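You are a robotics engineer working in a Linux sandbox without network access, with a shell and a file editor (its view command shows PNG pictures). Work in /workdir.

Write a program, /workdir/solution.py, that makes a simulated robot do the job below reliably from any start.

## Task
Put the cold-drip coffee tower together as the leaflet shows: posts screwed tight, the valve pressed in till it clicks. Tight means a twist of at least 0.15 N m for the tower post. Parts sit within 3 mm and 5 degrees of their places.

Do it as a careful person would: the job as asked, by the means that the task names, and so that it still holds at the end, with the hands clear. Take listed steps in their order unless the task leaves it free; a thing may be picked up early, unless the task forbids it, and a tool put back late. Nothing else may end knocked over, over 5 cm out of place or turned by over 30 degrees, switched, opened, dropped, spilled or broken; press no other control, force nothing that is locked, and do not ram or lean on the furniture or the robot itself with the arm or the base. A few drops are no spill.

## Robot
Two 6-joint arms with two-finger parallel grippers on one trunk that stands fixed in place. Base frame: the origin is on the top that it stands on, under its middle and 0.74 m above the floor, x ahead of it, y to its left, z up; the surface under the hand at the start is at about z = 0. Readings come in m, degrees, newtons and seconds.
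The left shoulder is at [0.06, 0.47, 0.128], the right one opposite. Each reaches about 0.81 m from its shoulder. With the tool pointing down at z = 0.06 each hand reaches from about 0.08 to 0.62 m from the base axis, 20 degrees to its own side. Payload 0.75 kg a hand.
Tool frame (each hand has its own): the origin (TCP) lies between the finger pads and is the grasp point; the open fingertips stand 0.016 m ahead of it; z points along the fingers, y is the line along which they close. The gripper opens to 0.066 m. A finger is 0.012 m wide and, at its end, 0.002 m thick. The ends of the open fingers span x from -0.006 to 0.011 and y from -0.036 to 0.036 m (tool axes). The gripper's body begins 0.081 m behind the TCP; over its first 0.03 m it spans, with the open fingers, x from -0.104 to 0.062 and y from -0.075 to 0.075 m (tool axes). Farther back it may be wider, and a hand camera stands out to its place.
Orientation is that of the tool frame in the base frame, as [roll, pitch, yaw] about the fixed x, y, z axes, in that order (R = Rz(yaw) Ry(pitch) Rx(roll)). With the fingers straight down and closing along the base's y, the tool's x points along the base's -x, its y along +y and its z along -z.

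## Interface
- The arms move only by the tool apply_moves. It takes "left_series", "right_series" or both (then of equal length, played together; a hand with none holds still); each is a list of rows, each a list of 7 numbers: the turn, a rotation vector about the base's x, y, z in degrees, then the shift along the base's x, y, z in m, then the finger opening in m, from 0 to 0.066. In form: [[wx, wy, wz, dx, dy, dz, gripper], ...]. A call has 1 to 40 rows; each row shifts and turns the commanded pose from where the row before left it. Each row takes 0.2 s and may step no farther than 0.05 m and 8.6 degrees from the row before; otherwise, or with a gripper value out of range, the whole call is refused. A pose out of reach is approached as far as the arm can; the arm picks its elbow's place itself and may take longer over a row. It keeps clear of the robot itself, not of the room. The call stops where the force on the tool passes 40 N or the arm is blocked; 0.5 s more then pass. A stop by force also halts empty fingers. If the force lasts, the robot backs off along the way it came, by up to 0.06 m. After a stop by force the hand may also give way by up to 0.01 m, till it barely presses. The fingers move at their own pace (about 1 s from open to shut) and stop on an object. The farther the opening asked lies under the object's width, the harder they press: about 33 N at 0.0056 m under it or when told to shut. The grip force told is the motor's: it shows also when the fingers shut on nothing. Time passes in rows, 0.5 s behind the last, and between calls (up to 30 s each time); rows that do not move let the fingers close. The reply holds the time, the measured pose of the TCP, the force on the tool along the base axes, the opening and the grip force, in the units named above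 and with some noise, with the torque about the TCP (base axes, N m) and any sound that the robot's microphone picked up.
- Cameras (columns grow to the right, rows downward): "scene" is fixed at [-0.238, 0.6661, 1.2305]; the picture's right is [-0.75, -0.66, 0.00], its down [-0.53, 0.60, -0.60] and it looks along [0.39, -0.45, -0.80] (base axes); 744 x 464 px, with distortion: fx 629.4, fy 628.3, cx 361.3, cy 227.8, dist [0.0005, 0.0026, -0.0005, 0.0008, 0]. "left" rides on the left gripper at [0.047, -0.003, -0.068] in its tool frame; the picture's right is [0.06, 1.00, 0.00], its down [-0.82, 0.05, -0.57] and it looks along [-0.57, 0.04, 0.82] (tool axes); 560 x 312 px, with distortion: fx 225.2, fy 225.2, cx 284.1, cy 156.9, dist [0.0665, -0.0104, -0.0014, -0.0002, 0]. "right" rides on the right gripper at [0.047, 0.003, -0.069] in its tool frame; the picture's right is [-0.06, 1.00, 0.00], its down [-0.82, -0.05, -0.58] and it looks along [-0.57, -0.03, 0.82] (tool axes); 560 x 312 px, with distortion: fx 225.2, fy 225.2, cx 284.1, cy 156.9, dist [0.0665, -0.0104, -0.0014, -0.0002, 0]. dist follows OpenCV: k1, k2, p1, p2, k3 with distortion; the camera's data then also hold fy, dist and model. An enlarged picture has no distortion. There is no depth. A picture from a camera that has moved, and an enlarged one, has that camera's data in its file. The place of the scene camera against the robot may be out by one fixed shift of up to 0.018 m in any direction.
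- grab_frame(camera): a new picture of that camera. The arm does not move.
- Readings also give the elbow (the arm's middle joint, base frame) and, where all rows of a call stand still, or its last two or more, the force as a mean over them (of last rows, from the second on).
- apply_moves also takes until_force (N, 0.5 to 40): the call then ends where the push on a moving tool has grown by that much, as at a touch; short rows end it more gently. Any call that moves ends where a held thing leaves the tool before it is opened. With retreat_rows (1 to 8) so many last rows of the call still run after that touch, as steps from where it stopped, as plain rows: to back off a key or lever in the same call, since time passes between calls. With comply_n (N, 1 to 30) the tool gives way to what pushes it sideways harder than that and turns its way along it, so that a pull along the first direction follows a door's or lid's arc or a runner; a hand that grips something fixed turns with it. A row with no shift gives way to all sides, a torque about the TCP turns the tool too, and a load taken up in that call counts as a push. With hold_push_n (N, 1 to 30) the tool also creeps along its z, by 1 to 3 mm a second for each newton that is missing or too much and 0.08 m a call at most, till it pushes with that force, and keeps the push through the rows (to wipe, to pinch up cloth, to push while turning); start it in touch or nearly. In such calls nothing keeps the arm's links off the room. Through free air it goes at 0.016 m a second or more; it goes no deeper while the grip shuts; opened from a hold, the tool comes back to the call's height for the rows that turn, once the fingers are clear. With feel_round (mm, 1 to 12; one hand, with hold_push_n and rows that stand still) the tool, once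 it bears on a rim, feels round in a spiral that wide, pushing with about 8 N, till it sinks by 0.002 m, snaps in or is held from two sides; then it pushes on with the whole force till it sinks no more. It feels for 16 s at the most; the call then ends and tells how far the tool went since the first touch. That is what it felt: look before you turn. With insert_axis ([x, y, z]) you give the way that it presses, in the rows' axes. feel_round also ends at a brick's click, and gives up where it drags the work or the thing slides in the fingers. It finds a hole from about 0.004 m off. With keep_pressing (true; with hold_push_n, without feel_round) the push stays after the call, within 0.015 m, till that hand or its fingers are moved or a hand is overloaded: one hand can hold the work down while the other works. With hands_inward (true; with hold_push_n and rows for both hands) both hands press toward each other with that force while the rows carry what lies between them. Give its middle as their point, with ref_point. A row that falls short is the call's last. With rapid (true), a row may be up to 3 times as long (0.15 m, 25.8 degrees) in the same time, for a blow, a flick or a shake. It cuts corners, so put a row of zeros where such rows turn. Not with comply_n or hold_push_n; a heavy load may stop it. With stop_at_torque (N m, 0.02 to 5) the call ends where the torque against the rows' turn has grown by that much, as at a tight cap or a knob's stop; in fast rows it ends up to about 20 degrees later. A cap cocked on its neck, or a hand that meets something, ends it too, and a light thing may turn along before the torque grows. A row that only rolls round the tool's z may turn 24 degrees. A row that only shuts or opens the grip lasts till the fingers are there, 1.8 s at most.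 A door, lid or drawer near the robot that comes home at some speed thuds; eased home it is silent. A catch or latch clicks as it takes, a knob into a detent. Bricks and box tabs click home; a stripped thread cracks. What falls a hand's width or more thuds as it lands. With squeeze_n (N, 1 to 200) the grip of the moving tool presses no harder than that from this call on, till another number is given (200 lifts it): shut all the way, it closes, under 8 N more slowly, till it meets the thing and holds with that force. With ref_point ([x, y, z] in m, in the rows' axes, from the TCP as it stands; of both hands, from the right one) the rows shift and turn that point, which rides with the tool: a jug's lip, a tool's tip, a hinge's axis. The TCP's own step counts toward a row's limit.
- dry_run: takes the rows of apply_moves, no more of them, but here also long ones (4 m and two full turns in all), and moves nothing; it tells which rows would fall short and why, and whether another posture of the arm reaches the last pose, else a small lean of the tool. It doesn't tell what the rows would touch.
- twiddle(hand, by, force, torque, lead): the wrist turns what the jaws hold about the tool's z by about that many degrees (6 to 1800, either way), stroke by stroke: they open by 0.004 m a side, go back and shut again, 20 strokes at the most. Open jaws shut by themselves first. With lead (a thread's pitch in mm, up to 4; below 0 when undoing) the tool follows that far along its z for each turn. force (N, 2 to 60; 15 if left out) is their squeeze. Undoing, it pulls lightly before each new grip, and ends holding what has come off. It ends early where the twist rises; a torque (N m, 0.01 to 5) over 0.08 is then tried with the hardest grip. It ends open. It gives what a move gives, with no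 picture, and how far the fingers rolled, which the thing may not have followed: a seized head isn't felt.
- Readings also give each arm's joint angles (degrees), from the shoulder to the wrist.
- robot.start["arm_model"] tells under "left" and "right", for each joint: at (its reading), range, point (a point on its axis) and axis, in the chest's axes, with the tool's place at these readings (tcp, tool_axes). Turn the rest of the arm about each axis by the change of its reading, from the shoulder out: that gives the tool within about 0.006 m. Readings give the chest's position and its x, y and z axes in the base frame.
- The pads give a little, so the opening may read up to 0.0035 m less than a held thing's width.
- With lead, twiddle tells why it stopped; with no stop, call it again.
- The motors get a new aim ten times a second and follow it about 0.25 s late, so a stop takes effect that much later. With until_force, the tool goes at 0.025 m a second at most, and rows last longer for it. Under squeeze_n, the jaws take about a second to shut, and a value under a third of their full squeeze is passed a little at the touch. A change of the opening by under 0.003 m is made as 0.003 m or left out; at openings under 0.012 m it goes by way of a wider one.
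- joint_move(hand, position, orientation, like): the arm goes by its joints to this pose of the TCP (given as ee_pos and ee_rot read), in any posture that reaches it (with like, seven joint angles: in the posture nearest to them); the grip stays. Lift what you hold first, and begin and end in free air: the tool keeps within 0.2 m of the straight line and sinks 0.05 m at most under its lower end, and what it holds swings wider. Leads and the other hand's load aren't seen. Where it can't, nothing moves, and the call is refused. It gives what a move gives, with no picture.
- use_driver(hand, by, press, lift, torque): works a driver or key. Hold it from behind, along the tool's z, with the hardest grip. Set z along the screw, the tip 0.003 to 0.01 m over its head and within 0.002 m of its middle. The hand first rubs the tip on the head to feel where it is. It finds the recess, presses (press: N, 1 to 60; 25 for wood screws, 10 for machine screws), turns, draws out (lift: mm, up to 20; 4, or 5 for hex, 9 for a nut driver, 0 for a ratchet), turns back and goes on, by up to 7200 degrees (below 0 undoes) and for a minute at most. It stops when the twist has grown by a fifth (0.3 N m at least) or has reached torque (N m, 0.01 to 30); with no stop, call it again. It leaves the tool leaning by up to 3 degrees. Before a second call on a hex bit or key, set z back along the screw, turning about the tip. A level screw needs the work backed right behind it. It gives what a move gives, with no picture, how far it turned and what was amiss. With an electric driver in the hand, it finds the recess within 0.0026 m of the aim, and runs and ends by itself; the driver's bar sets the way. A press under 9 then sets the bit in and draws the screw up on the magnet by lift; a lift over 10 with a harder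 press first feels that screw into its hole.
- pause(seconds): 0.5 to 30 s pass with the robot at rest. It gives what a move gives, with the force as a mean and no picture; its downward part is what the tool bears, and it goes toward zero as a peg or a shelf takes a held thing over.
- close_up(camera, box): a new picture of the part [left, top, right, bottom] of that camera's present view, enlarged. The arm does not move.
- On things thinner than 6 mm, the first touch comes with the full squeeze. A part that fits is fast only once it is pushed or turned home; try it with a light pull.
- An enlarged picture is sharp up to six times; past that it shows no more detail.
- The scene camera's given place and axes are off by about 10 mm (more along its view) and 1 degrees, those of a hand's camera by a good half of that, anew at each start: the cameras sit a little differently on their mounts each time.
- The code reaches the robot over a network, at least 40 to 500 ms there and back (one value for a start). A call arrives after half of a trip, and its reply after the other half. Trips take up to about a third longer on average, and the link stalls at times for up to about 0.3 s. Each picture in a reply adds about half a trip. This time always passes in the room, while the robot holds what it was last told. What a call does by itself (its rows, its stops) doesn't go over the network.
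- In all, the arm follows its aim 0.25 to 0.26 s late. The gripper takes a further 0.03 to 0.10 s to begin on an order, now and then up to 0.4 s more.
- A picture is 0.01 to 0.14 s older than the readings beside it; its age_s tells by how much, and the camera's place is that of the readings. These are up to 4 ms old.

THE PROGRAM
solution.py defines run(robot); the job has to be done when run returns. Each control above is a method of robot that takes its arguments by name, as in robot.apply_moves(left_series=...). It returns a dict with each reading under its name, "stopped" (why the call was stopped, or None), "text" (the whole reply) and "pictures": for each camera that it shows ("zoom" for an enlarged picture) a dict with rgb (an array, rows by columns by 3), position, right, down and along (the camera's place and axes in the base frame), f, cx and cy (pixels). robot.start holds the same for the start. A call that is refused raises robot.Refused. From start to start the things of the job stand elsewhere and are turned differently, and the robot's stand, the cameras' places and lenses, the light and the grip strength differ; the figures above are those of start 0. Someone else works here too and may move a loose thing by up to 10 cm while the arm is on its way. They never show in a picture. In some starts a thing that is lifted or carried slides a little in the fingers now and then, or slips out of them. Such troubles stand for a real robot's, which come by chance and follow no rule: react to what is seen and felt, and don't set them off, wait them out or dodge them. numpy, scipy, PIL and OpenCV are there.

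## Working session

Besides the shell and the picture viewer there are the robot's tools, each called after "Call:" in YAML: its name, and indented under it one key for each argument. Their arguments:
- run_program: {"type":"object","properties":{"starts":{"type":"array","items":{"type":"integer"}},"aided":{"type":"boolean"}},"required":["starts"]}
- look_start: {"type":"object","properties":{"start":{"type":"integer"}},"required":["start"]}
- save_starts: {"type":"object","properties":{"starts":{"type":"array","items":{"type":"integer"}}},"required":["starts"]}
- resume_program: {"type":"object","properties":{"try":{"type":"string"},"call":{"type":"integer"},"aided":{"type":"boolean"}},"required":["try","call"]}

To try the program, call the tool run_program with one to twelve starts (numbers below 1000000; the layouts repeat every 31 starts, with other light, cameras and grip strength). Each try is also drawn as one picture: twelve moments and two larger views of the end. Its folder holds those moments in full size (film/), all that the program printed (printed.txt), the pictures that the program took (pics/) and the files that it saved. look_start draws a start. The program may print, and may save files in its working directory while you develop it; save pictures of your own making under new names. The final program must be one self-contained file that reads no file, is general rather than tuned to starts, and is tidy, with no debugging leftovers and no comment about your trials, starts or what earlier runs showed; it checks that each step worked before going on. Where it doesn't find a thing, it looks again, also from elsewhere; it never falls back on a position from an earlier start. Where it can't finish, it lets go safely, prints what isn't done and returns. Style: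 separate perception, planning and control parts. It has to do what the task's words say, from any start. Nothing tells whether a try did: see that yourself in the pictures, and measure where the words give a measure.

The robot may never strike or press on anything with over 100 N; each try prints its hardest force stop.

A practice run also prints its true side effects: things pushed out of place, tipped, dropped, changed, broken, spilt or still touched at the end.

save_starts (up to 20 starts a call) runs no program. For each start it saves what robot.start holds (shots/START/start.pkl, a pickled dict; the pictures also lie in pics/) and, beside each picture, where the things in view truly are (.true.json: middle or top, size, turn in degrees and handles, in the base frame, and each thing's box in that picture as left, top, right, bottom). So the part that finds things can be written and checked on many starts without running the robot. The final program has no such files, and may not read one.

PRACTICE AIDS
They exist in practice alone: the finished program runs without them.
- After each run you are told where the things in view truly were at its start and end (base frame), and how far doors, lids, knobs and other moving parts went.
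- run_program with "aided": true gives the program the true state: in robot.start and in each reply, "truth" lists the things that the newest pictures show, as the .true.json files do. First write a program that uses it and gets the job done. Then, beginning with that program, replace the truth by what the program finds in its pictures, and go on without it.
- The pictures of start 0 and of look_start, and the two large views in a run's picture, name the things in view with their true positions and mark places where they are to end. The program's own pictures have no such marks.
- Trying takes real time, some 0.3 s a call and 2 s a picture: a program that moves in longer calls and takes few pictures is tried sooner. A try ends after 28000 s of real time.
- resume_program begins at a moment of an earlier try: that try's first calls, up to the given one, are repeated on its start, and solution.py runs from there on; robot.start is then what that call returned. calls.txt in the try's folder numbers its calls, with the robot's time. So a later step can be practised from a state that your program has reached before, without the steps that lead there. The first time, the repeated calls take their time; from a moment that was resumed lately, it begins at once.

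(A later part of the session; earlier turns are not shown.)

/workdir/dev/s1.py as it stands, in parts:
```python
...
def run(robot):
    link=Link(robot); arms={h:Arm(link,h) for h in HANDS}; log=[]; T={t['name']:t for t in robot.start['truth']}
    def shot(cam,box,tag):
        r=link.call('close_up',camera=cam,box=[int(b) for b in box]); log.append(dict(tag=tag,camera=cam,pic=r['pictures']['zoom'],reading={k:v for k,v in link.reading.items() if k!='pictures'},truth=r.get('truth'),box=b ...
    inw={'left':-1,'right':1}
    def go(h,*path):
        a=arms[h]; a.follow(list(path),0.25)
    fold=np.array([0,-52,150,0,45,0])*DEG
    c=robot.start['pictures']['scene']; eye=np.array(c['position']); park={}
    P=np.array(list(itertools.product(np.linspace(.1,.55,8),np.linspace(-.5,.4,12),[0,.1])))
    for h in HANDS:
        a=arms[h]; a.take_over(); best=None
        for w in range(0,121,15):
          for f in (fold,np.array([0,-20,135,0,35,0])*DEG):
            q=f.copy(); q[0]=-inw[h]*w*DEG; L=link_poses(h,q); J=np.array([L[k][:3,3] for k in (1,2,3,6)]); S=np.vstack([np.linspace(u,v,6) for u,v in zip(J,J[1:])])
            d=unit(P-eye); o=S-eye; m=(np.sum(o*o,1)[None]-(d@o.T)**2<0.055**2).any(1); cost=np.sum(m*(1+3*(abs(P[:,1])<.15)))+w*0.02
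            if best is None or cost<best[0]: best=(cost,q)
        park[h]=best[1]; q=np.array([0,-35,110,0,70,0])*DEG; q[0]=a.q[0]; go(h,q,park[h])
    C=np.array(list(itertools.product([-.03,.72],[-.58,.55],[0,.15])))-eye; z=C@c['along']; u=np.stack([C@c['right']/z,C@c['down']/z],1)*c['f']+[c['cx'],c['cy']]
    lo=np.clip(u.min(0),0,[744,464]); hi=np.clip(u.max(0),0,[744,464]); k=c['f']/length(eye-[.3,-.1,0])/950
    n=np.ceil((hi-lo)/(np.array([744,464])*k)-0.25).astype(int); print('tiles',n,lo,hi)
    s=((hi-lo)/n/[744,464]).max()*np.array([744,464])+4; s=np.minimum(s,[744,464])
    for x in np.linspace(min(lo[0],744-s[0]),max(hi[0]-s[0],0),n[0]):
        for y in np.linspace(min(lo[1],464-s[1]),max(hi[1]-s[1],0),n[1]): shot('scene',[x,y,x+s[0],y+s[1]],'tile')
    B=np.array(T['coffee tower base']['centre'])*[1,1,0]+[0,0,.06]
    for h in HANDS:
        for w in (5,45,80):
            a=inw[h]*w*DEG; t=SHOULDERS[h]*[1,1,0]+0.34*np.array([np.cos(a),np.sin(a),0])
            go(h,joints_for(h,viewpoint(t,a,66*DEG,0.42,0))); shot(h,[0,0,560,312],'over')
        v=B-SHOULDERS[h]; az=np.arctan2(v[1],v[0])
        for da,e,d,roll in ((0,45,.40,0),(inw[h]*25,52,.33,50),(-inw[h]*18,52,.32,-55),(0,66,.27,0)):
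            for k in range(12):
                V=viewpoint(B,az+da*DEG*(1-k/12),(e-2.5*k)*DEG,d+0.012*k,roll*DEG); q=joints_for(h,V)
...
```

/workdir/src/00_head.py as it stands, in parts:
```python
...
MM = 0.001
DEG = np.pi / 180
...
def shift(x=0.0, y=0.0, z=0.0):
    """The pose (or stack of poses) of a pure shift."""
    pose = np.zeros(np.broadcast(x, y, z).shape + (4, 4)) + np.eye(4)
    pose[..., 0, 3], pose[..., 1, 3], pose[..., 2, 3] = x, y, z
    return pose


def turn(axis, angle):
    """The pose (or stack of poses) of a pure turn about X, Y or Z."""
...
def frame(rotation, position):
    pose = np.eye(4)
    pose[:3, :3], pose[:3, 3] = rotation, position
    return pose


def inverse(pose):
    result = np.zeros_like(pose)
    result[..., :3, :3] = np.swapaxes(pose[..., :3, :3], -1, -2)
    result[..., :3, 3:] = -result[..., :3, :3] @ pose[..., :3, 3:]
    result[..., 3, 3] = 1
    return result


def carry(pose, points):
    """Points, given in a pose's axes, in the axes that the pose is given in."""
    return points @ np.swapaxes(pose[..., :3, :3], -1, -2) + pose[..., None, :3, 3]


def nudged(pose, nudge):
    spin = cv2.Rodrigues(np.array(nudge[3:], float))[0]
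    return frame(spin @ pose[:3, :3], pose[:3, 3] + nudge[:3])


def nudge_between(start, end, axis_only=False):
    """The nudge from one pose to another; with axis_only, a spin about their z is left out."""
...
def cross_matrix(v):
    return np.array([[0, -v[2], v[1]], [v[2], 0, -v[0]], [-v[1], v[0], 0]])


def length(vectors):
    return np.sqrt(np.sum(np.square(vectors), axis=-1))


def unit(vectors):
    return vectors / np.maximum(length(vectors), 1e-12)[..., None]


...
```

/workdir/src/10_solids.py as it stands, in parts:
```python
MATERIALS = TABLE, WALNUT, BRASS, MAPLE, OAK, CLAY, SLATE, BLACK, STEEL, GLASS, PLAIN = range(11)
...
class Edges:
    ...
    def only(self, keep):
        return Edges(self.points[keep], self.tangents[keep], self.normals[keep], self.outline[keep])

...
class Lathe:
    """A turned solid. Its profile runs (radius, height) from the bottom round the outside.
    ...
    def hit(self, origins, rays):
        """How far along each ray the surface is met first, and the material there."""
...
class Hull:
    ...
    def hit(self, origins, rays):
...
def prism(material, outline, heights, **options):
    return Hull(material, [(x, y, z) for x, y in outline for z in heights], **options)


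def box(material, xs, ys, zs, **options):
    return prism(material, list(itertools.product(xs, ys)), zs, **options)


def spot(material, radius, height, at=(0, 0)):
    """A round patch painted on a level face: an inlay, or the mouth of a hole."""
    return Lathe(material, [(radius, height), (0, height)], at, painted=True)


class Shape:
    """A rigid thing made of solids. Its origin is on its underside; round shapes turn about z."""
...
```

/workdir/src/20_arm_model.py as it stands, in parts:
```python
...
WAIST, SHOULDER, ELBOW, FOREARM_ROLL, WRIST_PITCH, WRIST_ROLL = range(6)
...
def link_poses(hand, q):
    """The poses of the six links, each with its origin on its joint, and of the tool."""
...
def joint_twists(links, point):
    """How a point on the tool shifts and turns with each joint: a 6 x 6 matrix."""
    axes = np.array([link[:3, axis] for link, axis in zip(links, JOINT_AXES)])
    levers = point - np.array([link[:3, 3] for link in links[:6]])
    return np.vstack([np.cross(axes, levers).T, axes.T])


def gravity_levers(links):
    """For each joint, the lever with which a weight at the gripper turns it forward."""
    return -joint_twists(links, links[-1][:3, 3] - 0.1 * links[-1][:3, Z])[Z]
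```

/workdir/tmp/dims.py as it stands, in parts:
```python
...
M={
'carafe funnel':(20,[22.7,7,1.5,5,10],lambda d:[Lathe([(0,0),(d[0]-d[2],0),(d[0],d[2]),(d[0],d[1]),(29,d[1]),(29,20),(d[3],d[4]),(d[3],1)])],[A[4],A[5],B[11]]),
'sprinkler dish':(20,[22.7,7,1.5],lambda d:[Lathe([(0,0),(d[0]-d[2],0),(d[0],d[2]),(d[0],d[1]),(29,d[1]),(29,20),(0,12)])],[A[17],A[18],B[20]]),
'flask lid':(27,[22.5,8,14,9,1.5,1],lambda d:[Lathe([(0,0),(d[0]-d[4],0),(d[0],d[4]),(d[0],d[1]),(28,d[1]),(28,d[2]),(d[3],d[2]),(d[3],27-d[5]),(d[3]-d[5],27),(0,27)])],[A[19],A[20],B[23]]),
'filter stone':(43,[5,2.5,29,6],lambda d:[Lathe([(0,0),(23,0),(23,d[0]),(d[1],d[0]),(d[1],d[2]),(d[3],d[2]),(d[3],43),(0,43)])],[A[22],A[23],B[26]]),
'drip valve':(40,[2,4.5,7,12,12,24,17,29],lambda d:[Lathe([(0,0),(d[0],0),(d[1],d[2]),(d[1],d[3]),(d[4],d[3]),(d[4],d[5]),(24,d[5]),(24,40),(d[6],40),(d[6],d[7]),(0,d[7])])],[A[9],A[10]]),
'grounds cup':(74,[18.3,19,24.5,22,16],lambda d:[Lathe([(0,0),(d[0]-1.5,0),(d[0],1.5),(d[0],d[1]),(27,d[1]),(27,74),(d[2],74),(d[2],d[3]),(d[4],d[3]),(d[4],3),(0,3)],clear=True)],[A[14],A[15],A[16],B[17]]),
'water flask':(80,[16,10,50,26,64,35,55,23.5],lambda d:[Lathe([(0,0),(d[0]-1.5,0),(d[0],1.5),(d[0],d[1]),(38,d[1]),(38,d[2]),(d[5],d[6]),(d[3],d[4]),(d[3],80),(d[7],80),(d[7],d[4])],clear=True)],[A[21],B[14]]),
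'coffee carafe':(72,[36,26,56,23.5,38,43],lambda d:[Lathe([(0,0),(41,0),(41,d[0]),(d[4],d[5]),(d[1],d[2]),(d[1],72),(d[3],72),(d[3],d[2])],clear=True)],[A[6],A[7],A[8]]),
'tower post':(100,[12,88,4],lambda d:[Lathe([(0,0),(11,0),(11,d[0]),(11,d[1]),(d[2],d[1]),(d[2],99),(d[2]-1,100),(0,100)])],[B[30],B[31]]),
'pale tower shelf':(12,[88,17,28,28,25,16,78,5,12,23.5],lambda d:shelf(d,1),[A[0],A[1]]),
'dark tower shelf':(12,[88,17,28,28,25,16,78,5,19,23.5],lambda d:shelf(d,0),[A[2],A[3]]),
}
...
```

```bash
cd /workdir && cat > src/12_parts.py <<'E'
STUDS = [(-72, 0), (72, 0), (0, 62)]


def shelf(name, wood, middle):
    body = [(sx * x, sy * y) for x, y in ((35, 28), (88, 18)) for sx in (-1, 1) for sy in (-1, 1)]
    return Shape(name, [prism(wood, body, (0, 12), rounded=5), box(wood, (-16, 16), (28, 78), (0, 12), rounded=5),
                        *middle, *(spot(PLAIN, 4.6, 12.02, at) for at in STUDS)])


def bowl(name, material, hollow):
    return Shape(name, [Lathe(material, [(0, 0), (21.3, 0), (22.8, 1.5), (22.8, 7), (29, 7), (29, 20), *hollow])])


BASE = Shape("base", [
    box(SLATE, (-95, 95), (-53, 80), (0, 24), rounded=4),
    Lathe(BRASS, [(42, 24), (45, 24), (45, 30), (42, 30), (42, 24)]),
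    *(Lathe(WALNUT, [(0, 24), (11, 24), (11, 126), (4, 126, BRASS), (4, 145), (3, 146), (0, 146)], at) for at in STUDS)])
CARAFE = Shape("carafe", [Lathe(GLASS, [(0, 0), (41, 0), (41, 36), (27, 54), (27, 72), (25, 72), (25, 53),
                                        (39, 35), (39, 3), (0, 3)])])
FUNNEL = bowl("funnel", BLACK, [(4.5, 12.8), (4.5, 1), (0, 1)])
DARK_SHELF = shelf("dark shelf", WALNUT, [spot(PLAIN, 20, 12.02)])
POST = Shape("post", [Lathe(BRASS, [(0, 0), (11, 0), (11, 14, WALNUT), (11, 88), (4, 88, BRASS), (4, 99),
                                    (3, 100), (0, 100)])])
CUP = Shape("cup", [Lathe(GLASS, [(0, 0), (17.5, 0), (19, 1.5), (19, 18), (27, 18), (27, 74), (25, 74),
                                  (25, 21.5), (17, 21.5), (17, 3), (0, 3)])])
STONE = Shape("filter stone", [Lathe(CLAY, [(0, 0), (23, 0), (23, 5), (3, 5, PLAIN), (3, 29), (6, 29, STEEL),
                                            (6, 43), (0, 43)])])
DISH = bowl("sprinkler dish", STEEL, [(0, 12)])
PALE_SHELF = shelf("pale shelf", MAPLE, [spot(BRASS, 27, 12.02), spot(PLAIN, 12.8, 12.04)])
VALVE = Shape("valve", [Lathe(BRASS, [(0, 0), (2, 0), (5, 8), (5, 12), (11.3, 12), (12.5, 13.2), (12.5, 24), (24, 24),
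                                      (24, 40), (16.8, 40), (16.8, 29), (0, 29)])])
FLASK = Shape("flask", [Lathe(GLASS, [(0, 0), (14.3, 0), (15.8, 1.5), (15.8, 10), (38, 10), (38, 50), (35, 56), (27, 64),
                                      (27, 80), (25, 80), (25, 63), (33, 55), (36, 49), (36, 13), (13.5, 13),
                                      (13.5, 3), (0, 3)])])
LID = Shape("lid", [Lathe(WALNUT, [(0, 0), (21.3, 0), (22.8, 1.5), (22.8, 8), (28, 8), (28, 13), (9, 13, BRASS),
                                   (9, 25.7), (7.7, 27), (0, 27)])])


E
cat > src/30_vision.py <<'E'
# ======================================================================================
# PERCEPTION
# ======================================================================================

# Each material's colours against the white table: weight, then mean and spread of `colour_features`.
COLOURS = {}
EDGE_CHANNEL = len(MATERIALS)
GAMMA = 2.2


def colour_features(rgb, white):
    """Redness, yellowness and brightness, on a log scale and against the table's white."""
    red, green, blue = np.moveaxis(np.log((rgb / white) ** GAMMA + 0.015), -1, 0)
    return np.stack([red - green, (red + green) / 2 - blue, green], axis=-1)


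def material_table(white):
    """For every colour (six bits a channel), how likely it is to be each material."""
    levels = np.arange(64) * 4 + 1.5
    colours = np.stack(np.meshgrid(levels, levels, levels, indexing="ij"), axis=-1).reshape(-1, 3)
    features = colour_features(colours, white).astype(np.float32)
    density = np.full((len(MATERIALS), len(colours)), 1e-9, np.float32)
    density[PLAIN] = 0.02
    for material, clusters in COLOURS.items():
        for weight, mean, spread in clusters:
            whitening = np.linalg.inv(np.array(spread, np.float32))
            misfit = np.sum(((features - np.float32(mean)) @ whitening.T) ** 2, axis=1)
            density[material] += weight * abs(np.linalg.det(whitening)) * (1 + misfit / 6) ** -4.5
    return np.ascontiguousarray((255 * density / density.sum(axis=0)).astype(np.uint8).T)


class View:
    """A picture without distortion, with the maps that shapes are matched against."""

    def __init__(self, picture):
        self.rgb, self.focal = picture["rgb"], picture["f"]
        self.centre = np.array([picture["cx"], picture["cy"]])
        self.size = np.array(self.rgb.shape[1::-1])
        self.light = cv2.GaussianBlur(255 * (self.rgb.astype(np.float32) / 255) ** GAMMA, (0, 0), 0.7)
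        self.materials = None
        self._maps = {}

    def project(self, points):
        return self.centre + self.focal * points[..., :2] / np.maximum(points[..., 2:], 1e-3)

    def rays(self, pixels):
        return np.column_stack([(pixels - self.centre) / self.focal, np.ones(len(pixels))])

    def shows(self, points):
        pixels = self.project(points)
        return (points[..., Z] > 0.02) & np.all((pixels > 3) & (pixels < self.size - 4), axis=-1)

    def level_for(self, shape, pose):
        """The coarseness at which the shape is some seventy pixels across."""
        radius = self.focal * min(shape.radius, 0.07) / max(pose[Z, 3], 0.05)
        return int(np.clip(np.log2(radius / 25), 0, 3))

    def maps(self, level):
        """Evidence for each material and for edges in each direction, framed by a border of zeros."""
        if level not in self._maps:
            size = tuple(self.size // 2 ** level)
            rgb = cv2.resize(self.rgb, size, interpolation=cv2.INTER_AREA)
            code = (rgb // 4).astype(np.int32) @ np.array([4096, 64, 1], np.int32)
            materials = self.materials[code].astype(np.float32) / 255 - 0.3
            tone = cv2.GaussianBlur(np.sqrt(rgb.astype(np.float32) + 10) * 20, (0, 0), 0.8)
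            across, down = cv2.Sobel(tone, -1, 1, 0) / 8, cv2.Sobel(tone, -1, 0, 1) / 8
            xx, xy, yy = (np.einsum("ijk,ijk->ij", a, b) for a, b in ((across, across), (across, down), (down, down)))
            strength = cv2.dilate(xx + yy, np.ones((3, 3))) + 12
            stack = np.dstack([materials, (xx - yy) / strength, 2 * xy / strength])
            stack = cv2.copyMakeBorder(cv2.GaussianBlur(stack, (0, 0), 0.7), 1, 1, 1, 1, cv2.BORDER_CONSTANT)
            self._maps[level] = (100 * stack).astype(np.int8)
        return self._maps[level]

    def cells(self, pixels, level):
        """Where pixels lie in the maps of a level, as flat indices."""
        rows, columns = self.maps(level).shape[:2]
        scale = (self.size // 2 ** level) / self.size
        column = np.clip((pixels[..., 0] + 0.5) * scale[0] + 1, 0, columns - 1).astype(np.int32)
        row = np.clip((pixels[..., 1] + 0.5) * scale[1] + 1, 0, rows - 1).astype(np.int32)
        return row * columns + column

    def evidence(self, pixels, channels, level):
        maps = self.maps(level)
        return maps.ravel()[self.cells(pixels, level) * maps.shape[2] + channels] * np.float32(0.01)

    def edges_across(self, pixels, normals, reach):
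        """The offsets and strengths of the picture's edges on short lines through the pixels."""
        offsets = np.arange(-reach - 1, reach + 1.01, 0.5)
        lines = pixels[:, None] + offsets[:, None] * normals[:, None]
        profile = 0
        for aside in (-1.4, 0, 1.4):
            spots = (lines + aside * normals[:, None, ::-1] * [-1, 1]).astype(np.float32)
            profile = profile + cv2.remap(self.light, spots[..., 0], spots[..., 1], cv2.INTER_CUBIC,
                                          borderMode=cv2.BORDER_REPLICATE) / 3
        slope = length(profile[:, 2:] - profile[:, :-2])
        before, here, after = slope[:, :-2], slope[:, 1:-1], slope[:, 2:]
        refinement = np.clip(0.25 * (before - after) / np.minimum(before - 2 * here + after, -1e-6), -0.25, 0.25)
        brightness = cv2.blur(profile.max(axis=2), (7, 1))[:, 2:-2]
        contrast = here * (150 / (brightness + 15)) ** 0.77 / GAMMA
        return offsets[2:-2] + refinement, np.where((here > before) & (here >= after), contrast, 0)


def hidden(points, blockers):
    """Which points (camera axes) lie behind one of the blockers, each a shape and its pose."""
    result = np.zeros(len(points), bool)
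    if len(points):
        middle = unit(points.mean(axis=0))
        cone = np.arccos(np.clip(unit(points) @ middle, -1, 1)).max()
        for shape, pose in blockers:
            centre = pose[:3, :3] @ shape.centre + pose[:3, 3]
            distance = length(centre)
            if distance > shape.radius:
                if np.arccos(np.clip(centre @ middle / distance, -1, 1)) > cone + np.arcsin(shape.radius / distance):
                    continue
            reach, _ = shape.hit(inverse(pose)[:3, 3], points @ pose[:3, :3])
            result |= reach < 1 - 0.7 * MM / length(points)
    return result


def visible_edges(view, shape, pose, blockers, gap):
    """Edge points about `gap` pixels apart that the camera can see, and the share that they make up."""
    depth = max(carry(pose, shape.centre[None])[0, Z], 0.05)
    edges = shape.edges(inverse(pose)[:3, 3], max(gap * depth / view.focal, shape.radius / 25))
    total = max(len(edges), 1)
    edges = edges.only(view.shows(carry(pose, edges.points)))
    edges = edges.only(~hidden(carry(pose, edges.points + 0.5 * MM * edges.normals), blockers))
    return edges, len(edges) / total


def edge_normals(view, edges, pose):
    """The edge points' pixels, and the outward normals of the edges there."""
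    pixels = view.project(carry(pose, edges.points))
    along = view.project(carry(pose, edges.points + 1e-5 * edges.tangents)) - pixels
    outward = view.project(carry(pose, edges.points + 1e-5 * edges.normals)) - pixels
    normals = unit(along[:, ::-1] * [1, -1])
    return pixels, normals * np.where(np.sum(normals * outward, axis=1) < 0, -1, 1)[:, None]


class Template:
    """What a shape should look like in a view: weighted samples of materials and edges."""
    GRID = 30

    def __init__(self, view, shape, pose, blockers):
        self.view, self.level = view, view.level_for(shape, pose)
        edges, self.share = visible_edges(view, shape, pose, blockers, 4 * 2 ** self.level)
        _, normals = edge_normals(view, edges, pose)
        weights = np.where(edges.outline, 1.0, 0.5)
        weights *= self.share / max(weights.sum(), 1)
        points, materials, amounts = self._regions(shape, pose, blockers)
        self.points = np.vstack([points, edges.points, edges.points])
        self.channels = np.concatenate([materials, np.repeat([EDGE_CHANNEL, EDGE_CHANNEL + 1], len(edges))])
        self.weights = np.concatenate([amounts, weights * (normals[:, 0] ** 2 - normals[:, 1] ** 2),
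                                       weights * 2 * normals[:, 0] * normals[:, 1]]).astype(np.float32)
        self.is_edge = self.channels >= EDGE_CHANNEL

    def _regions(self, shape, pose, blockers):
        """Samples inside the outline count for the shape; the same materials just outside, against it."""
        skin = carry(pose, shape.skin)
        outline = self.view.project(skin[skin[:, Z] > 0.02]).clip(-self.view.size, 2 * self.view.size)
        if len(outline) < 3:
            return np.zeros((0, 3)), np.zeros(0, int), np.zeros(0)
        step = max(np.sqrt(np.prod(np.ptp(outline, axis=0))) / self.GRID, 1.0)
        axes = [np.arange(low - 4 * step, high + 4 * step, step) for low, high in zip(outline.min(0), outline.max(0))]
        grid = np.stack(np.meshgrid(*axes), axis=-1)
        rays = self.view.rays(grid.reshape(-1, 2))
        reach, materials = shape.hit(inverse(pose)[:3, 3], rays @ pose[:3, :3])
        inside = np.isfinite(reach)
        if not inside.any():
            return np.zeros((0, 3)), np.zeros(0, int), np.zeros(0)
        apart, nearest = ndimage.distance_transform_edt(~inside.reshape(grid.shape[:2]), return_indices=True)
        nearest = np.ravel_multi_index(nearest, grid.shape[:2]).ravel()
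        points, materials = rays * reach[nearest, None], materials[nearest]
        counts = np.bincount(materials[inside], minlength=len(MATERIALS))
        weights = np.where(materials == PLAIN, 0, np.maximum(counts[materials], 1) ** -0.35)
        around = (apart.ravel() > 0) & (apart.ravel() < 3.1)
        weights *= inside / max(weights[inside].sum(), 1e-9) - 0.6 * around / max(weights[around].sum(), 1e-9)
        keep = np.flatnonzero((weights != 0) & self.view.shows(points))
        keep = keep[~hidden(points[keep], blockers)]
        if len(keep) > 300:
            few = np.random.default_rng(0).choice(keep, 300, replace=False)
            weights[few] *= len(keep) / 300
            keep = few
        return carry(inverse(pose), points[keep]), materials[keep], weights[keep]

    def samples(self, poses, coarser=0):
        points = carry(np.float32(poses), np.float32(self.points))
        return self.view.evidence(self.view.project(points), self.channels, self.level + coarser)

    def score(self, poses, coarser=0):
        """How well the picture bears the shape out at each pose; near 1.5 for a clear, whole view."""
        return self.samples(poses, coarser) @ self.weights


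def nudged_many(pose, nudges):
    poses = np.tile(pose, (len(nudges), 1, 1))
    poses[:, :3, :3] = Rotation.from_rotvec(nudges[:, 3:]).as_matrix() @ pose[:3, :3]
    poses[:, :3, 3] += nudges[:, :3]
    return poses


def best_pose(score, pose, spread, rounds=5, draws=500):
    """Climbs a score from a pose of the given spread, by drawing poses ever closer to the best ones."""
    random = np.random.default_rng(0)
    root = np.linalg.cholesky(spread + 1e-12 * np.eye(6))
    kept, width = np.zeros((1, 6)), 1.2
    for step in range(rounds):
        trial = kept[random.integers(len(kept), size=draws)] + width * random.standard_normal((draws, 6))
        trial[:len(kept)] = kept
        values = score(nudged_many(pose, trial @ root.T), step < rounds / 3) - 0.004 * np.sum(trial ** 2, axis=1)
        kept = trial[np.argsort(-values)[:max(4, 24 >> step)]]
        width *= 0.33 if step == 0 else 0.55
    return nudged(pose, root @ kept[0])


@dataclass
class Match:
    """A shape's fit to a view. The picture asks that `weights` times a nudge of `pose` be `pull`."""
    pose: np.ndarray
    weights: np.ndarray
    pull: np.ndarray
    support: float      # the share of the visible edges that the picture has too
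    share: float        # the share of the edges that are visible


def fit_edges(view, shape, guess, spread, pose, blockers, first_blur):
    """Settles the shape's edges on the picture's, starting at `pose` and mindful of `guess` and its spread."""
    prior = linalg.block_diag(np.linalg.inv(spread + 1e-12 * np.eye(6)), 1 / 0.35 ** 2)
    rough = max(0.6, 0.12 * MM * view.focal / pose[Z, 3])
    blurs = np.geomspace(max(first_blur, 1.5 * rough), rough, 5)
    swelling = 0.0
    for stage, blur in enumerate(blurs):
        if stage in (0, 3):
            edges, share = visible_edges(view, shape, pose, blockers, 3.5)
            if len(edges) < 12:
                return None
        points = carry(pose, edges.points)
        pixels, normals = edge_normals(view, edges, pose)
        across = np.column_stack([normals, -np.sum(normals * points[:, :2], axis=1) / points[:, Z]])
        across *= view.focal / points[:, Z:]
        slopes = np.column_stack([across, np.cross(points - pose[:3, 3], across), edges.outline])
        offsets, contrast = view.edges_across(pixels, normals, np.ceil(3 * blur + 1))
        trust = contrast ** 2 / (contrast ** 2 + (3.5 if shape.clear else 6) ** 2)
        so_far = np.append(nudge_between(guess, pose), 0)
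        step = np.append(np.zeros(6), swelling)
        for _ in range(5):
            votes = trust * np.exp(-0.5 * ((offsets - (slopes @ step)[:, None]) / blur) ** 2)
            total = votes.sum(axis=1)
            target = (votes * offsets).sum(axis=1) / (total + 1e-9)
            weight = total / (total + 0.25) / blur ** 2 * min(1, 100 / len(edges))
            information, demand = slopes.T @ (slopes * weight[:, None]), slopes.T @ (weight * target)
            step = np.linalg.solve(information + prior, demand - prior @ so_far)
        fitted_from, pose, swelling = pose, nudged(pose, step[:6]), step[6]
    importance = np.where(edges.outline, 1.0, 0.3)
    support = np.average(np.minimum(votes.max(axis=1) / 0.5, 1), weights=importance)
    coupling = information[:6, 6] / (information[6, 6] + prior[6, 6])
    information, demand = information[:6, :6] - np.outer(coupling, information[6, :6]), demand[:6] - coupling * demand[6]
    floor = np.diag(np.array([0.1 * MM, 0.1 * MM, 0.1 * MM + 0.001 * pose[Z, 3], *[0.1 * DEG] * 3]) ** 2)
    softening = np.linalg.inv(np.eye(6) + information @ floor)
    values, axes = np.linalg.eigh(softening @ information)
    values = np.maximum(values, 1e-3)
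    return Match(fitted_from, np.sqrt(values)[:, None] * axes.T, axes.T @ softening @ demand / np.sqrt(values),
                 float(support), share)


def match_shape(view, shape, guess, spread, blockers):
    """Finds the shape near a guessed pose (camera axes) of the given spread."""
    pose = guess
    scale = view.focal / max(guess[Z, 3], 0.05)
    doubt = scale * np.sqrt(max(spread[X, X], spread[Y, Y]) + shape.radius ** 2 * np.trace(spread[3:, 3:]) / 6)
    grain = 2 ** view.level_for(shape, guess)
    if doubt > 1.5 * grain:
        for width in (1, 0.3) if doubt > 6 * grain else (1,):
            template = Template(view, shape, pose, blockers if width < 1 or doubt < 6 * grain else [])
            if template.share < 0.1:
                return None
            pose = best_pose(template.score, pose, spread * width ** 2, draws=1500 if doubt > 12 * grain else 400)
    return fit_edges(view, shape, guess, spread, pose, blockers, min(doubt, 1.7 * grain))


E
cat > src/40_estimate.py <<'E'
@dataclass(eq=False)
class Unknown:
    """Some numbers that are believed to be near zero, within `doubt`."""
    doubt: np.ndarray
    value: np.ndarray
    index: np.ndarray


def moved_to(slopes, lever):
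    """Slopes of a nudge, restated for an origin that lies `lever` away."""
    moved = slopes.copy()
    moved[:3] -= cross_matrix(lever) @ slopes[3:]
    return moved


class Place:
    """A pose, given against a parent place up to an unknown nudge."""

    def __init__(self, parent, nominal, unknown=None):
        self.parent, self.nominal, self.unknown = parent, nominal, unknown

    @property
    def local(self):
        return nudged(self.nominal, self.unknown.value) if self.unknown else self.nominal

    def locate(self, known):
        """The pose in the base frame, the slopes of its nudge, and the unknowns' indices that these are for."""
        if self not in known:
            known[self] = self._locate(known)
        return known[self]

    def _locate(self, known):
        parent, slopes, index = (np.eye(4), np.zeros((6, 0)), np.zeros(0, int))
        if self.parent:
            parent, slopes, index = self.parent.locate(known)
        pose = parent @ self.local
        slopes = moved_to(slopes, pose[:3, 3] - parent[:3, 3])
        if self.unknown:
            slopes = np.hstack([slopes, np.kron(np.eye(2), parent[:3, :3])])
            index = np.concatenate([index, self.unknown.index])
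        return pose, slopes, index

    @property
    def pose(self):
        return self.locate({})[0]


class Flaws:
    """How an arm's joints truly stand against their readings: an offset each, and sag under weight."""
    DOUBT = np.array([1.5] * 6 + [1.0, 1.0, 3.0]) * DEG
    SAGGING = [SHOULDER, ELBOW, WRIST_PITCH]

    def __init__(self, hand, unknown):
        self.hand, self.unknown = hand, unknown

    def pattern(self, q):
        levers = np.diag(gravity_levers(link_poses(self.hand, q)))
        return np.hstack([np.eye(6), levers[:, self.SAGGING]])

    def error(self, q):
        return self.pattern(q) @ self.unknown.value


class Stance(Place):
    """The tool's true place at one reading of the joints; its own nudge is what the flaws don't explain."""
    DOUBT = np.array([0.4 * MM] * 3 + [0.12 * DEG] * 3)

    def __init__(self, flaws, q, unknown):
        super().__init__(None, None, unknown)
        self.flaws, self.q, self.pattern = flaws, q, flaws.pattern(q)

    def links(self):
        return link_poses(self.flaws.hand, self.q + self.pattern @ self.flaws.unknown.value)

    def _locate(self, known):
        links = self.links()
        slopes = np.hstack([joint_twists(links, links[-1][:3, 3]) @ self.pattern, np.eye(6)])
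        return nudged(links[-1], self.unknown.value), slopes, np.append(self.flaws.unknown.index, self.unknown.index)


def relate(viewer, place, known):
    """One place in another's axes: the pose, the slopes of its nudge, and their unknowns' indices."""
    viewer_pose, viewer_slopes, viewer_index = viewer.locate(known)
    pose, slopes, index = place.locate(known)
    slopes = np.hstack([slopes, -moved_to(viewer_slopes, pose[:3, 3] - viewer_pose[:3, 3])])
    index, column = np.unique(np.concatenate([index, viewer_index]), return_inverse=True)
    slopes = np.kron(np.eye(2), viewer_pose[:3, :3].T) @ slopes @ np.eye(len(index))[column]
    return inverse(viewer_pose) @ pose, slopes, index


@dataclass(eq=False)
class Sighting:
    camera: Place
    place: Place
    match: Match
    round: bool
    misfit: float = 0.0


class Estimate:
    """The least-squares account of all sightings: where things are, and how arms and cameras err."""

    def __init__(self):
        self.unknowns, self.sightings = [], []
        self.covariance = np.zeros((0, 0))

    def unknown(self, doubt):
        doubt = np.array(doubt, float)
        self.unknowns.append(Unknown(doubt, 0 * doubt, len(self.covariance) + np.arange(len(doubt))))
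        self.covariance = linalg.block_diag(self.covariance, np.diag(doubt ** 2))
        return self.unknowns[-1]

    def expect(self, viewer, place):
        """One place's pose in another's axes, and the spread of that."""
        pose, slopes, index = relate(viewer, place, {})
        return pose, slopes @ self.covariance[np.ix_(index, index)] @ slopes.T

    def _residual(self, sighting, known):
        pose, slopes, index = relate(sighting.camera, sighting.place, known)
        match = sighting.match
        residual = match.weights @ nudge_between(match.pose, pose, sighting.round) - match.pull
        return residual, match.weights @ slopes, index

    def add(self, sighting, limit):
        """Takes a sighting in at once, unless it goes against what is known by more than the limit."""
        residual, slopes, index = self._residual(sighting, {})
        shared = self.covariance[:, index] @ slopes.T
        expected = np.linalg.inv(slopes @ shared[index] + np.eye(6))
        sighting.misfit = residual @ expected @ residual
        if sighting.misfit > limit:
            return False
        self.sightings.append(sighting)
        self.covariance -= shared @ expected @ shared.T
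        self._step(-shared @ expected @ residual)
        return True

    def _step(self, step):
        for unknown in self.unknowns:
            unknown.value = unknown.value + step[unknown.index]

    def solve(self, rounds=2):
        """Weighs all sightings anew, giving less weight to those that disagree with the rest."""
        doubt = np.concatenate([unknown.doubt for unknown in self.unknowns])
        for _ in range(rounds):
            information = np.diag(doubt ** -2.0)
            demand = -np.concatenate([unknown.value for unknown in self.unknowns]) / doubt ** 2
            known = {}
            for sighting in self.sightings:
                residual, slopes, index = self._residual(sighting, known)
                sighting.misfit = residual @ residual
                weighted = slopes.T / (1 + (sighting.misfit / 20) ** 2)
                information[np.ix_(index, index)] += weighted @ slopes
                demand[index] -= weighted @ residual
            scale = np.outer(doubt, doubt)
            self.covariance = np.linalg.inv(information * scale) * scale
            self._step(self.covariance @ demand)


E
cat > dev/env.py <<'E'
import sys,pickle,glob,time,os
for _f in sorted(glob.glob('/workdir/src/*.py')): exec(compile(open(_f).read(),_f,'exec'))
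np.set_printoptions(precision=2,suppress=True,linewidth=170)
NAMES={'coffee tower base':BASE,'coffee carafe':CARAFE,'carafe funnel':FUNNEL,'dark tower shelf':DARK_SHELF,'pale tower shelf':PALE_SHELF,'grounds cup':CUP,'filter stone':STONE,'sprinkler dish':DISH,'water flask':FLASK,'flask lid':LID,'tower post':POST,'drip valve':VALVE}
def truth_pose(t):
    s=NAMES[t['name']]; return shift(*t['centre'])@turn(Z,t['yaw']*DEG)@shift(*-s.centre)
def cam_pose(c):
    U,_,V=np.linalg.svd(np.stack([c['right'],c['down'],c['along']],1)); return frame(U@V,c['position'])
def overlay(view,items,k=2,blockers=(),gap=4):
    im=cv2.resize(view.rgb[:,:,::-1],None,fx=k,fy=k,interpolation=cv2.INTER_CUBIC) if k!=1 else view.rgb[:,:,::-1].copy()
    for it in items:
        s,T=it[:2]; col=it[2] if len(it)>2 else (255,0,255)
        e,_=visible_edges(view,s,T,[b for b in blockers if b[1] is not T],gap/k)
        for u in view.project(carry(T,e.points)): cv2.circle(im,tuple(int(round(a*8)) for a in (u+.5)*k-.5),7,col,-1,cv2.LINE_AA,3)
    return im
def sheet(ims,cols,path='/workdir/tmp/a.png',w=None):
    if w: ims=[cv2.resize(i,(w,int(i.shape[0]*w/i.shape[1])),interpolation=cv2.INTER_AREA) for i in ims]
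    H=max(i.shape[0] for i in ims); W=max(i.shape[1] for i in ims); ims=[np.pad(i,((0,H-i.shape[0]),(0,W-i.shape[1]),(0,0))) for i in ims]; ims+=[ims[0]*0]*(-len(ims)%cols)
    cv2.imwrite(path,np.vstack([np.hstack(ims[i:i+cols]) for i in range(0,len(ims),cols)]))
def label(im,t,y=14):
    cv2.putText(im,str(t),(3,y),cv2.FONT_HERSHEY_SIMPLEX,0.5,(0,0,0),3,cv2.LINE_AA); cv2.putText(im,str(t),(3,y),cv2.FONT_HERSHEY_SIMPLEX,0.5,(0,255,255),1,cv2.LINE_AA); return im
SURVEYS=sorted(glob.glob('/workdir/runs/01[01]_start*'),key=lambda r:int(r.split('start')[1]))
E
python3 -c "
import sys; sys.path.insert(0,'dev')
from env import *
for s in NAMES.values(): print(s.name,len(s.skin),s.centre*1000,round(s.radius*1000))"
```

```text
base 999 [ 0.  13.5 73. ] 137
carafe 1109 [-0. -0. 36.] 55
funnel 268 [-0. -0. 10.] 31
dark shelf 208 [ 0. 25.  6.] 98
pale shelf 208 [ 0. 25.  6.] 98
cup 727 [-0.  0. 37.] 46
filter stone 173 [-0.   0.  21.5] 31
sprinkler dish 256 [-0. -0. 10.] 31
flask 1134 [-0.  0. 40.] 48
lid 249 [ 0.   0.  13.5] 29
post 213 [ 0.  0. 50.] 51
valve 293 [ 0.  0. 20.] 31
```

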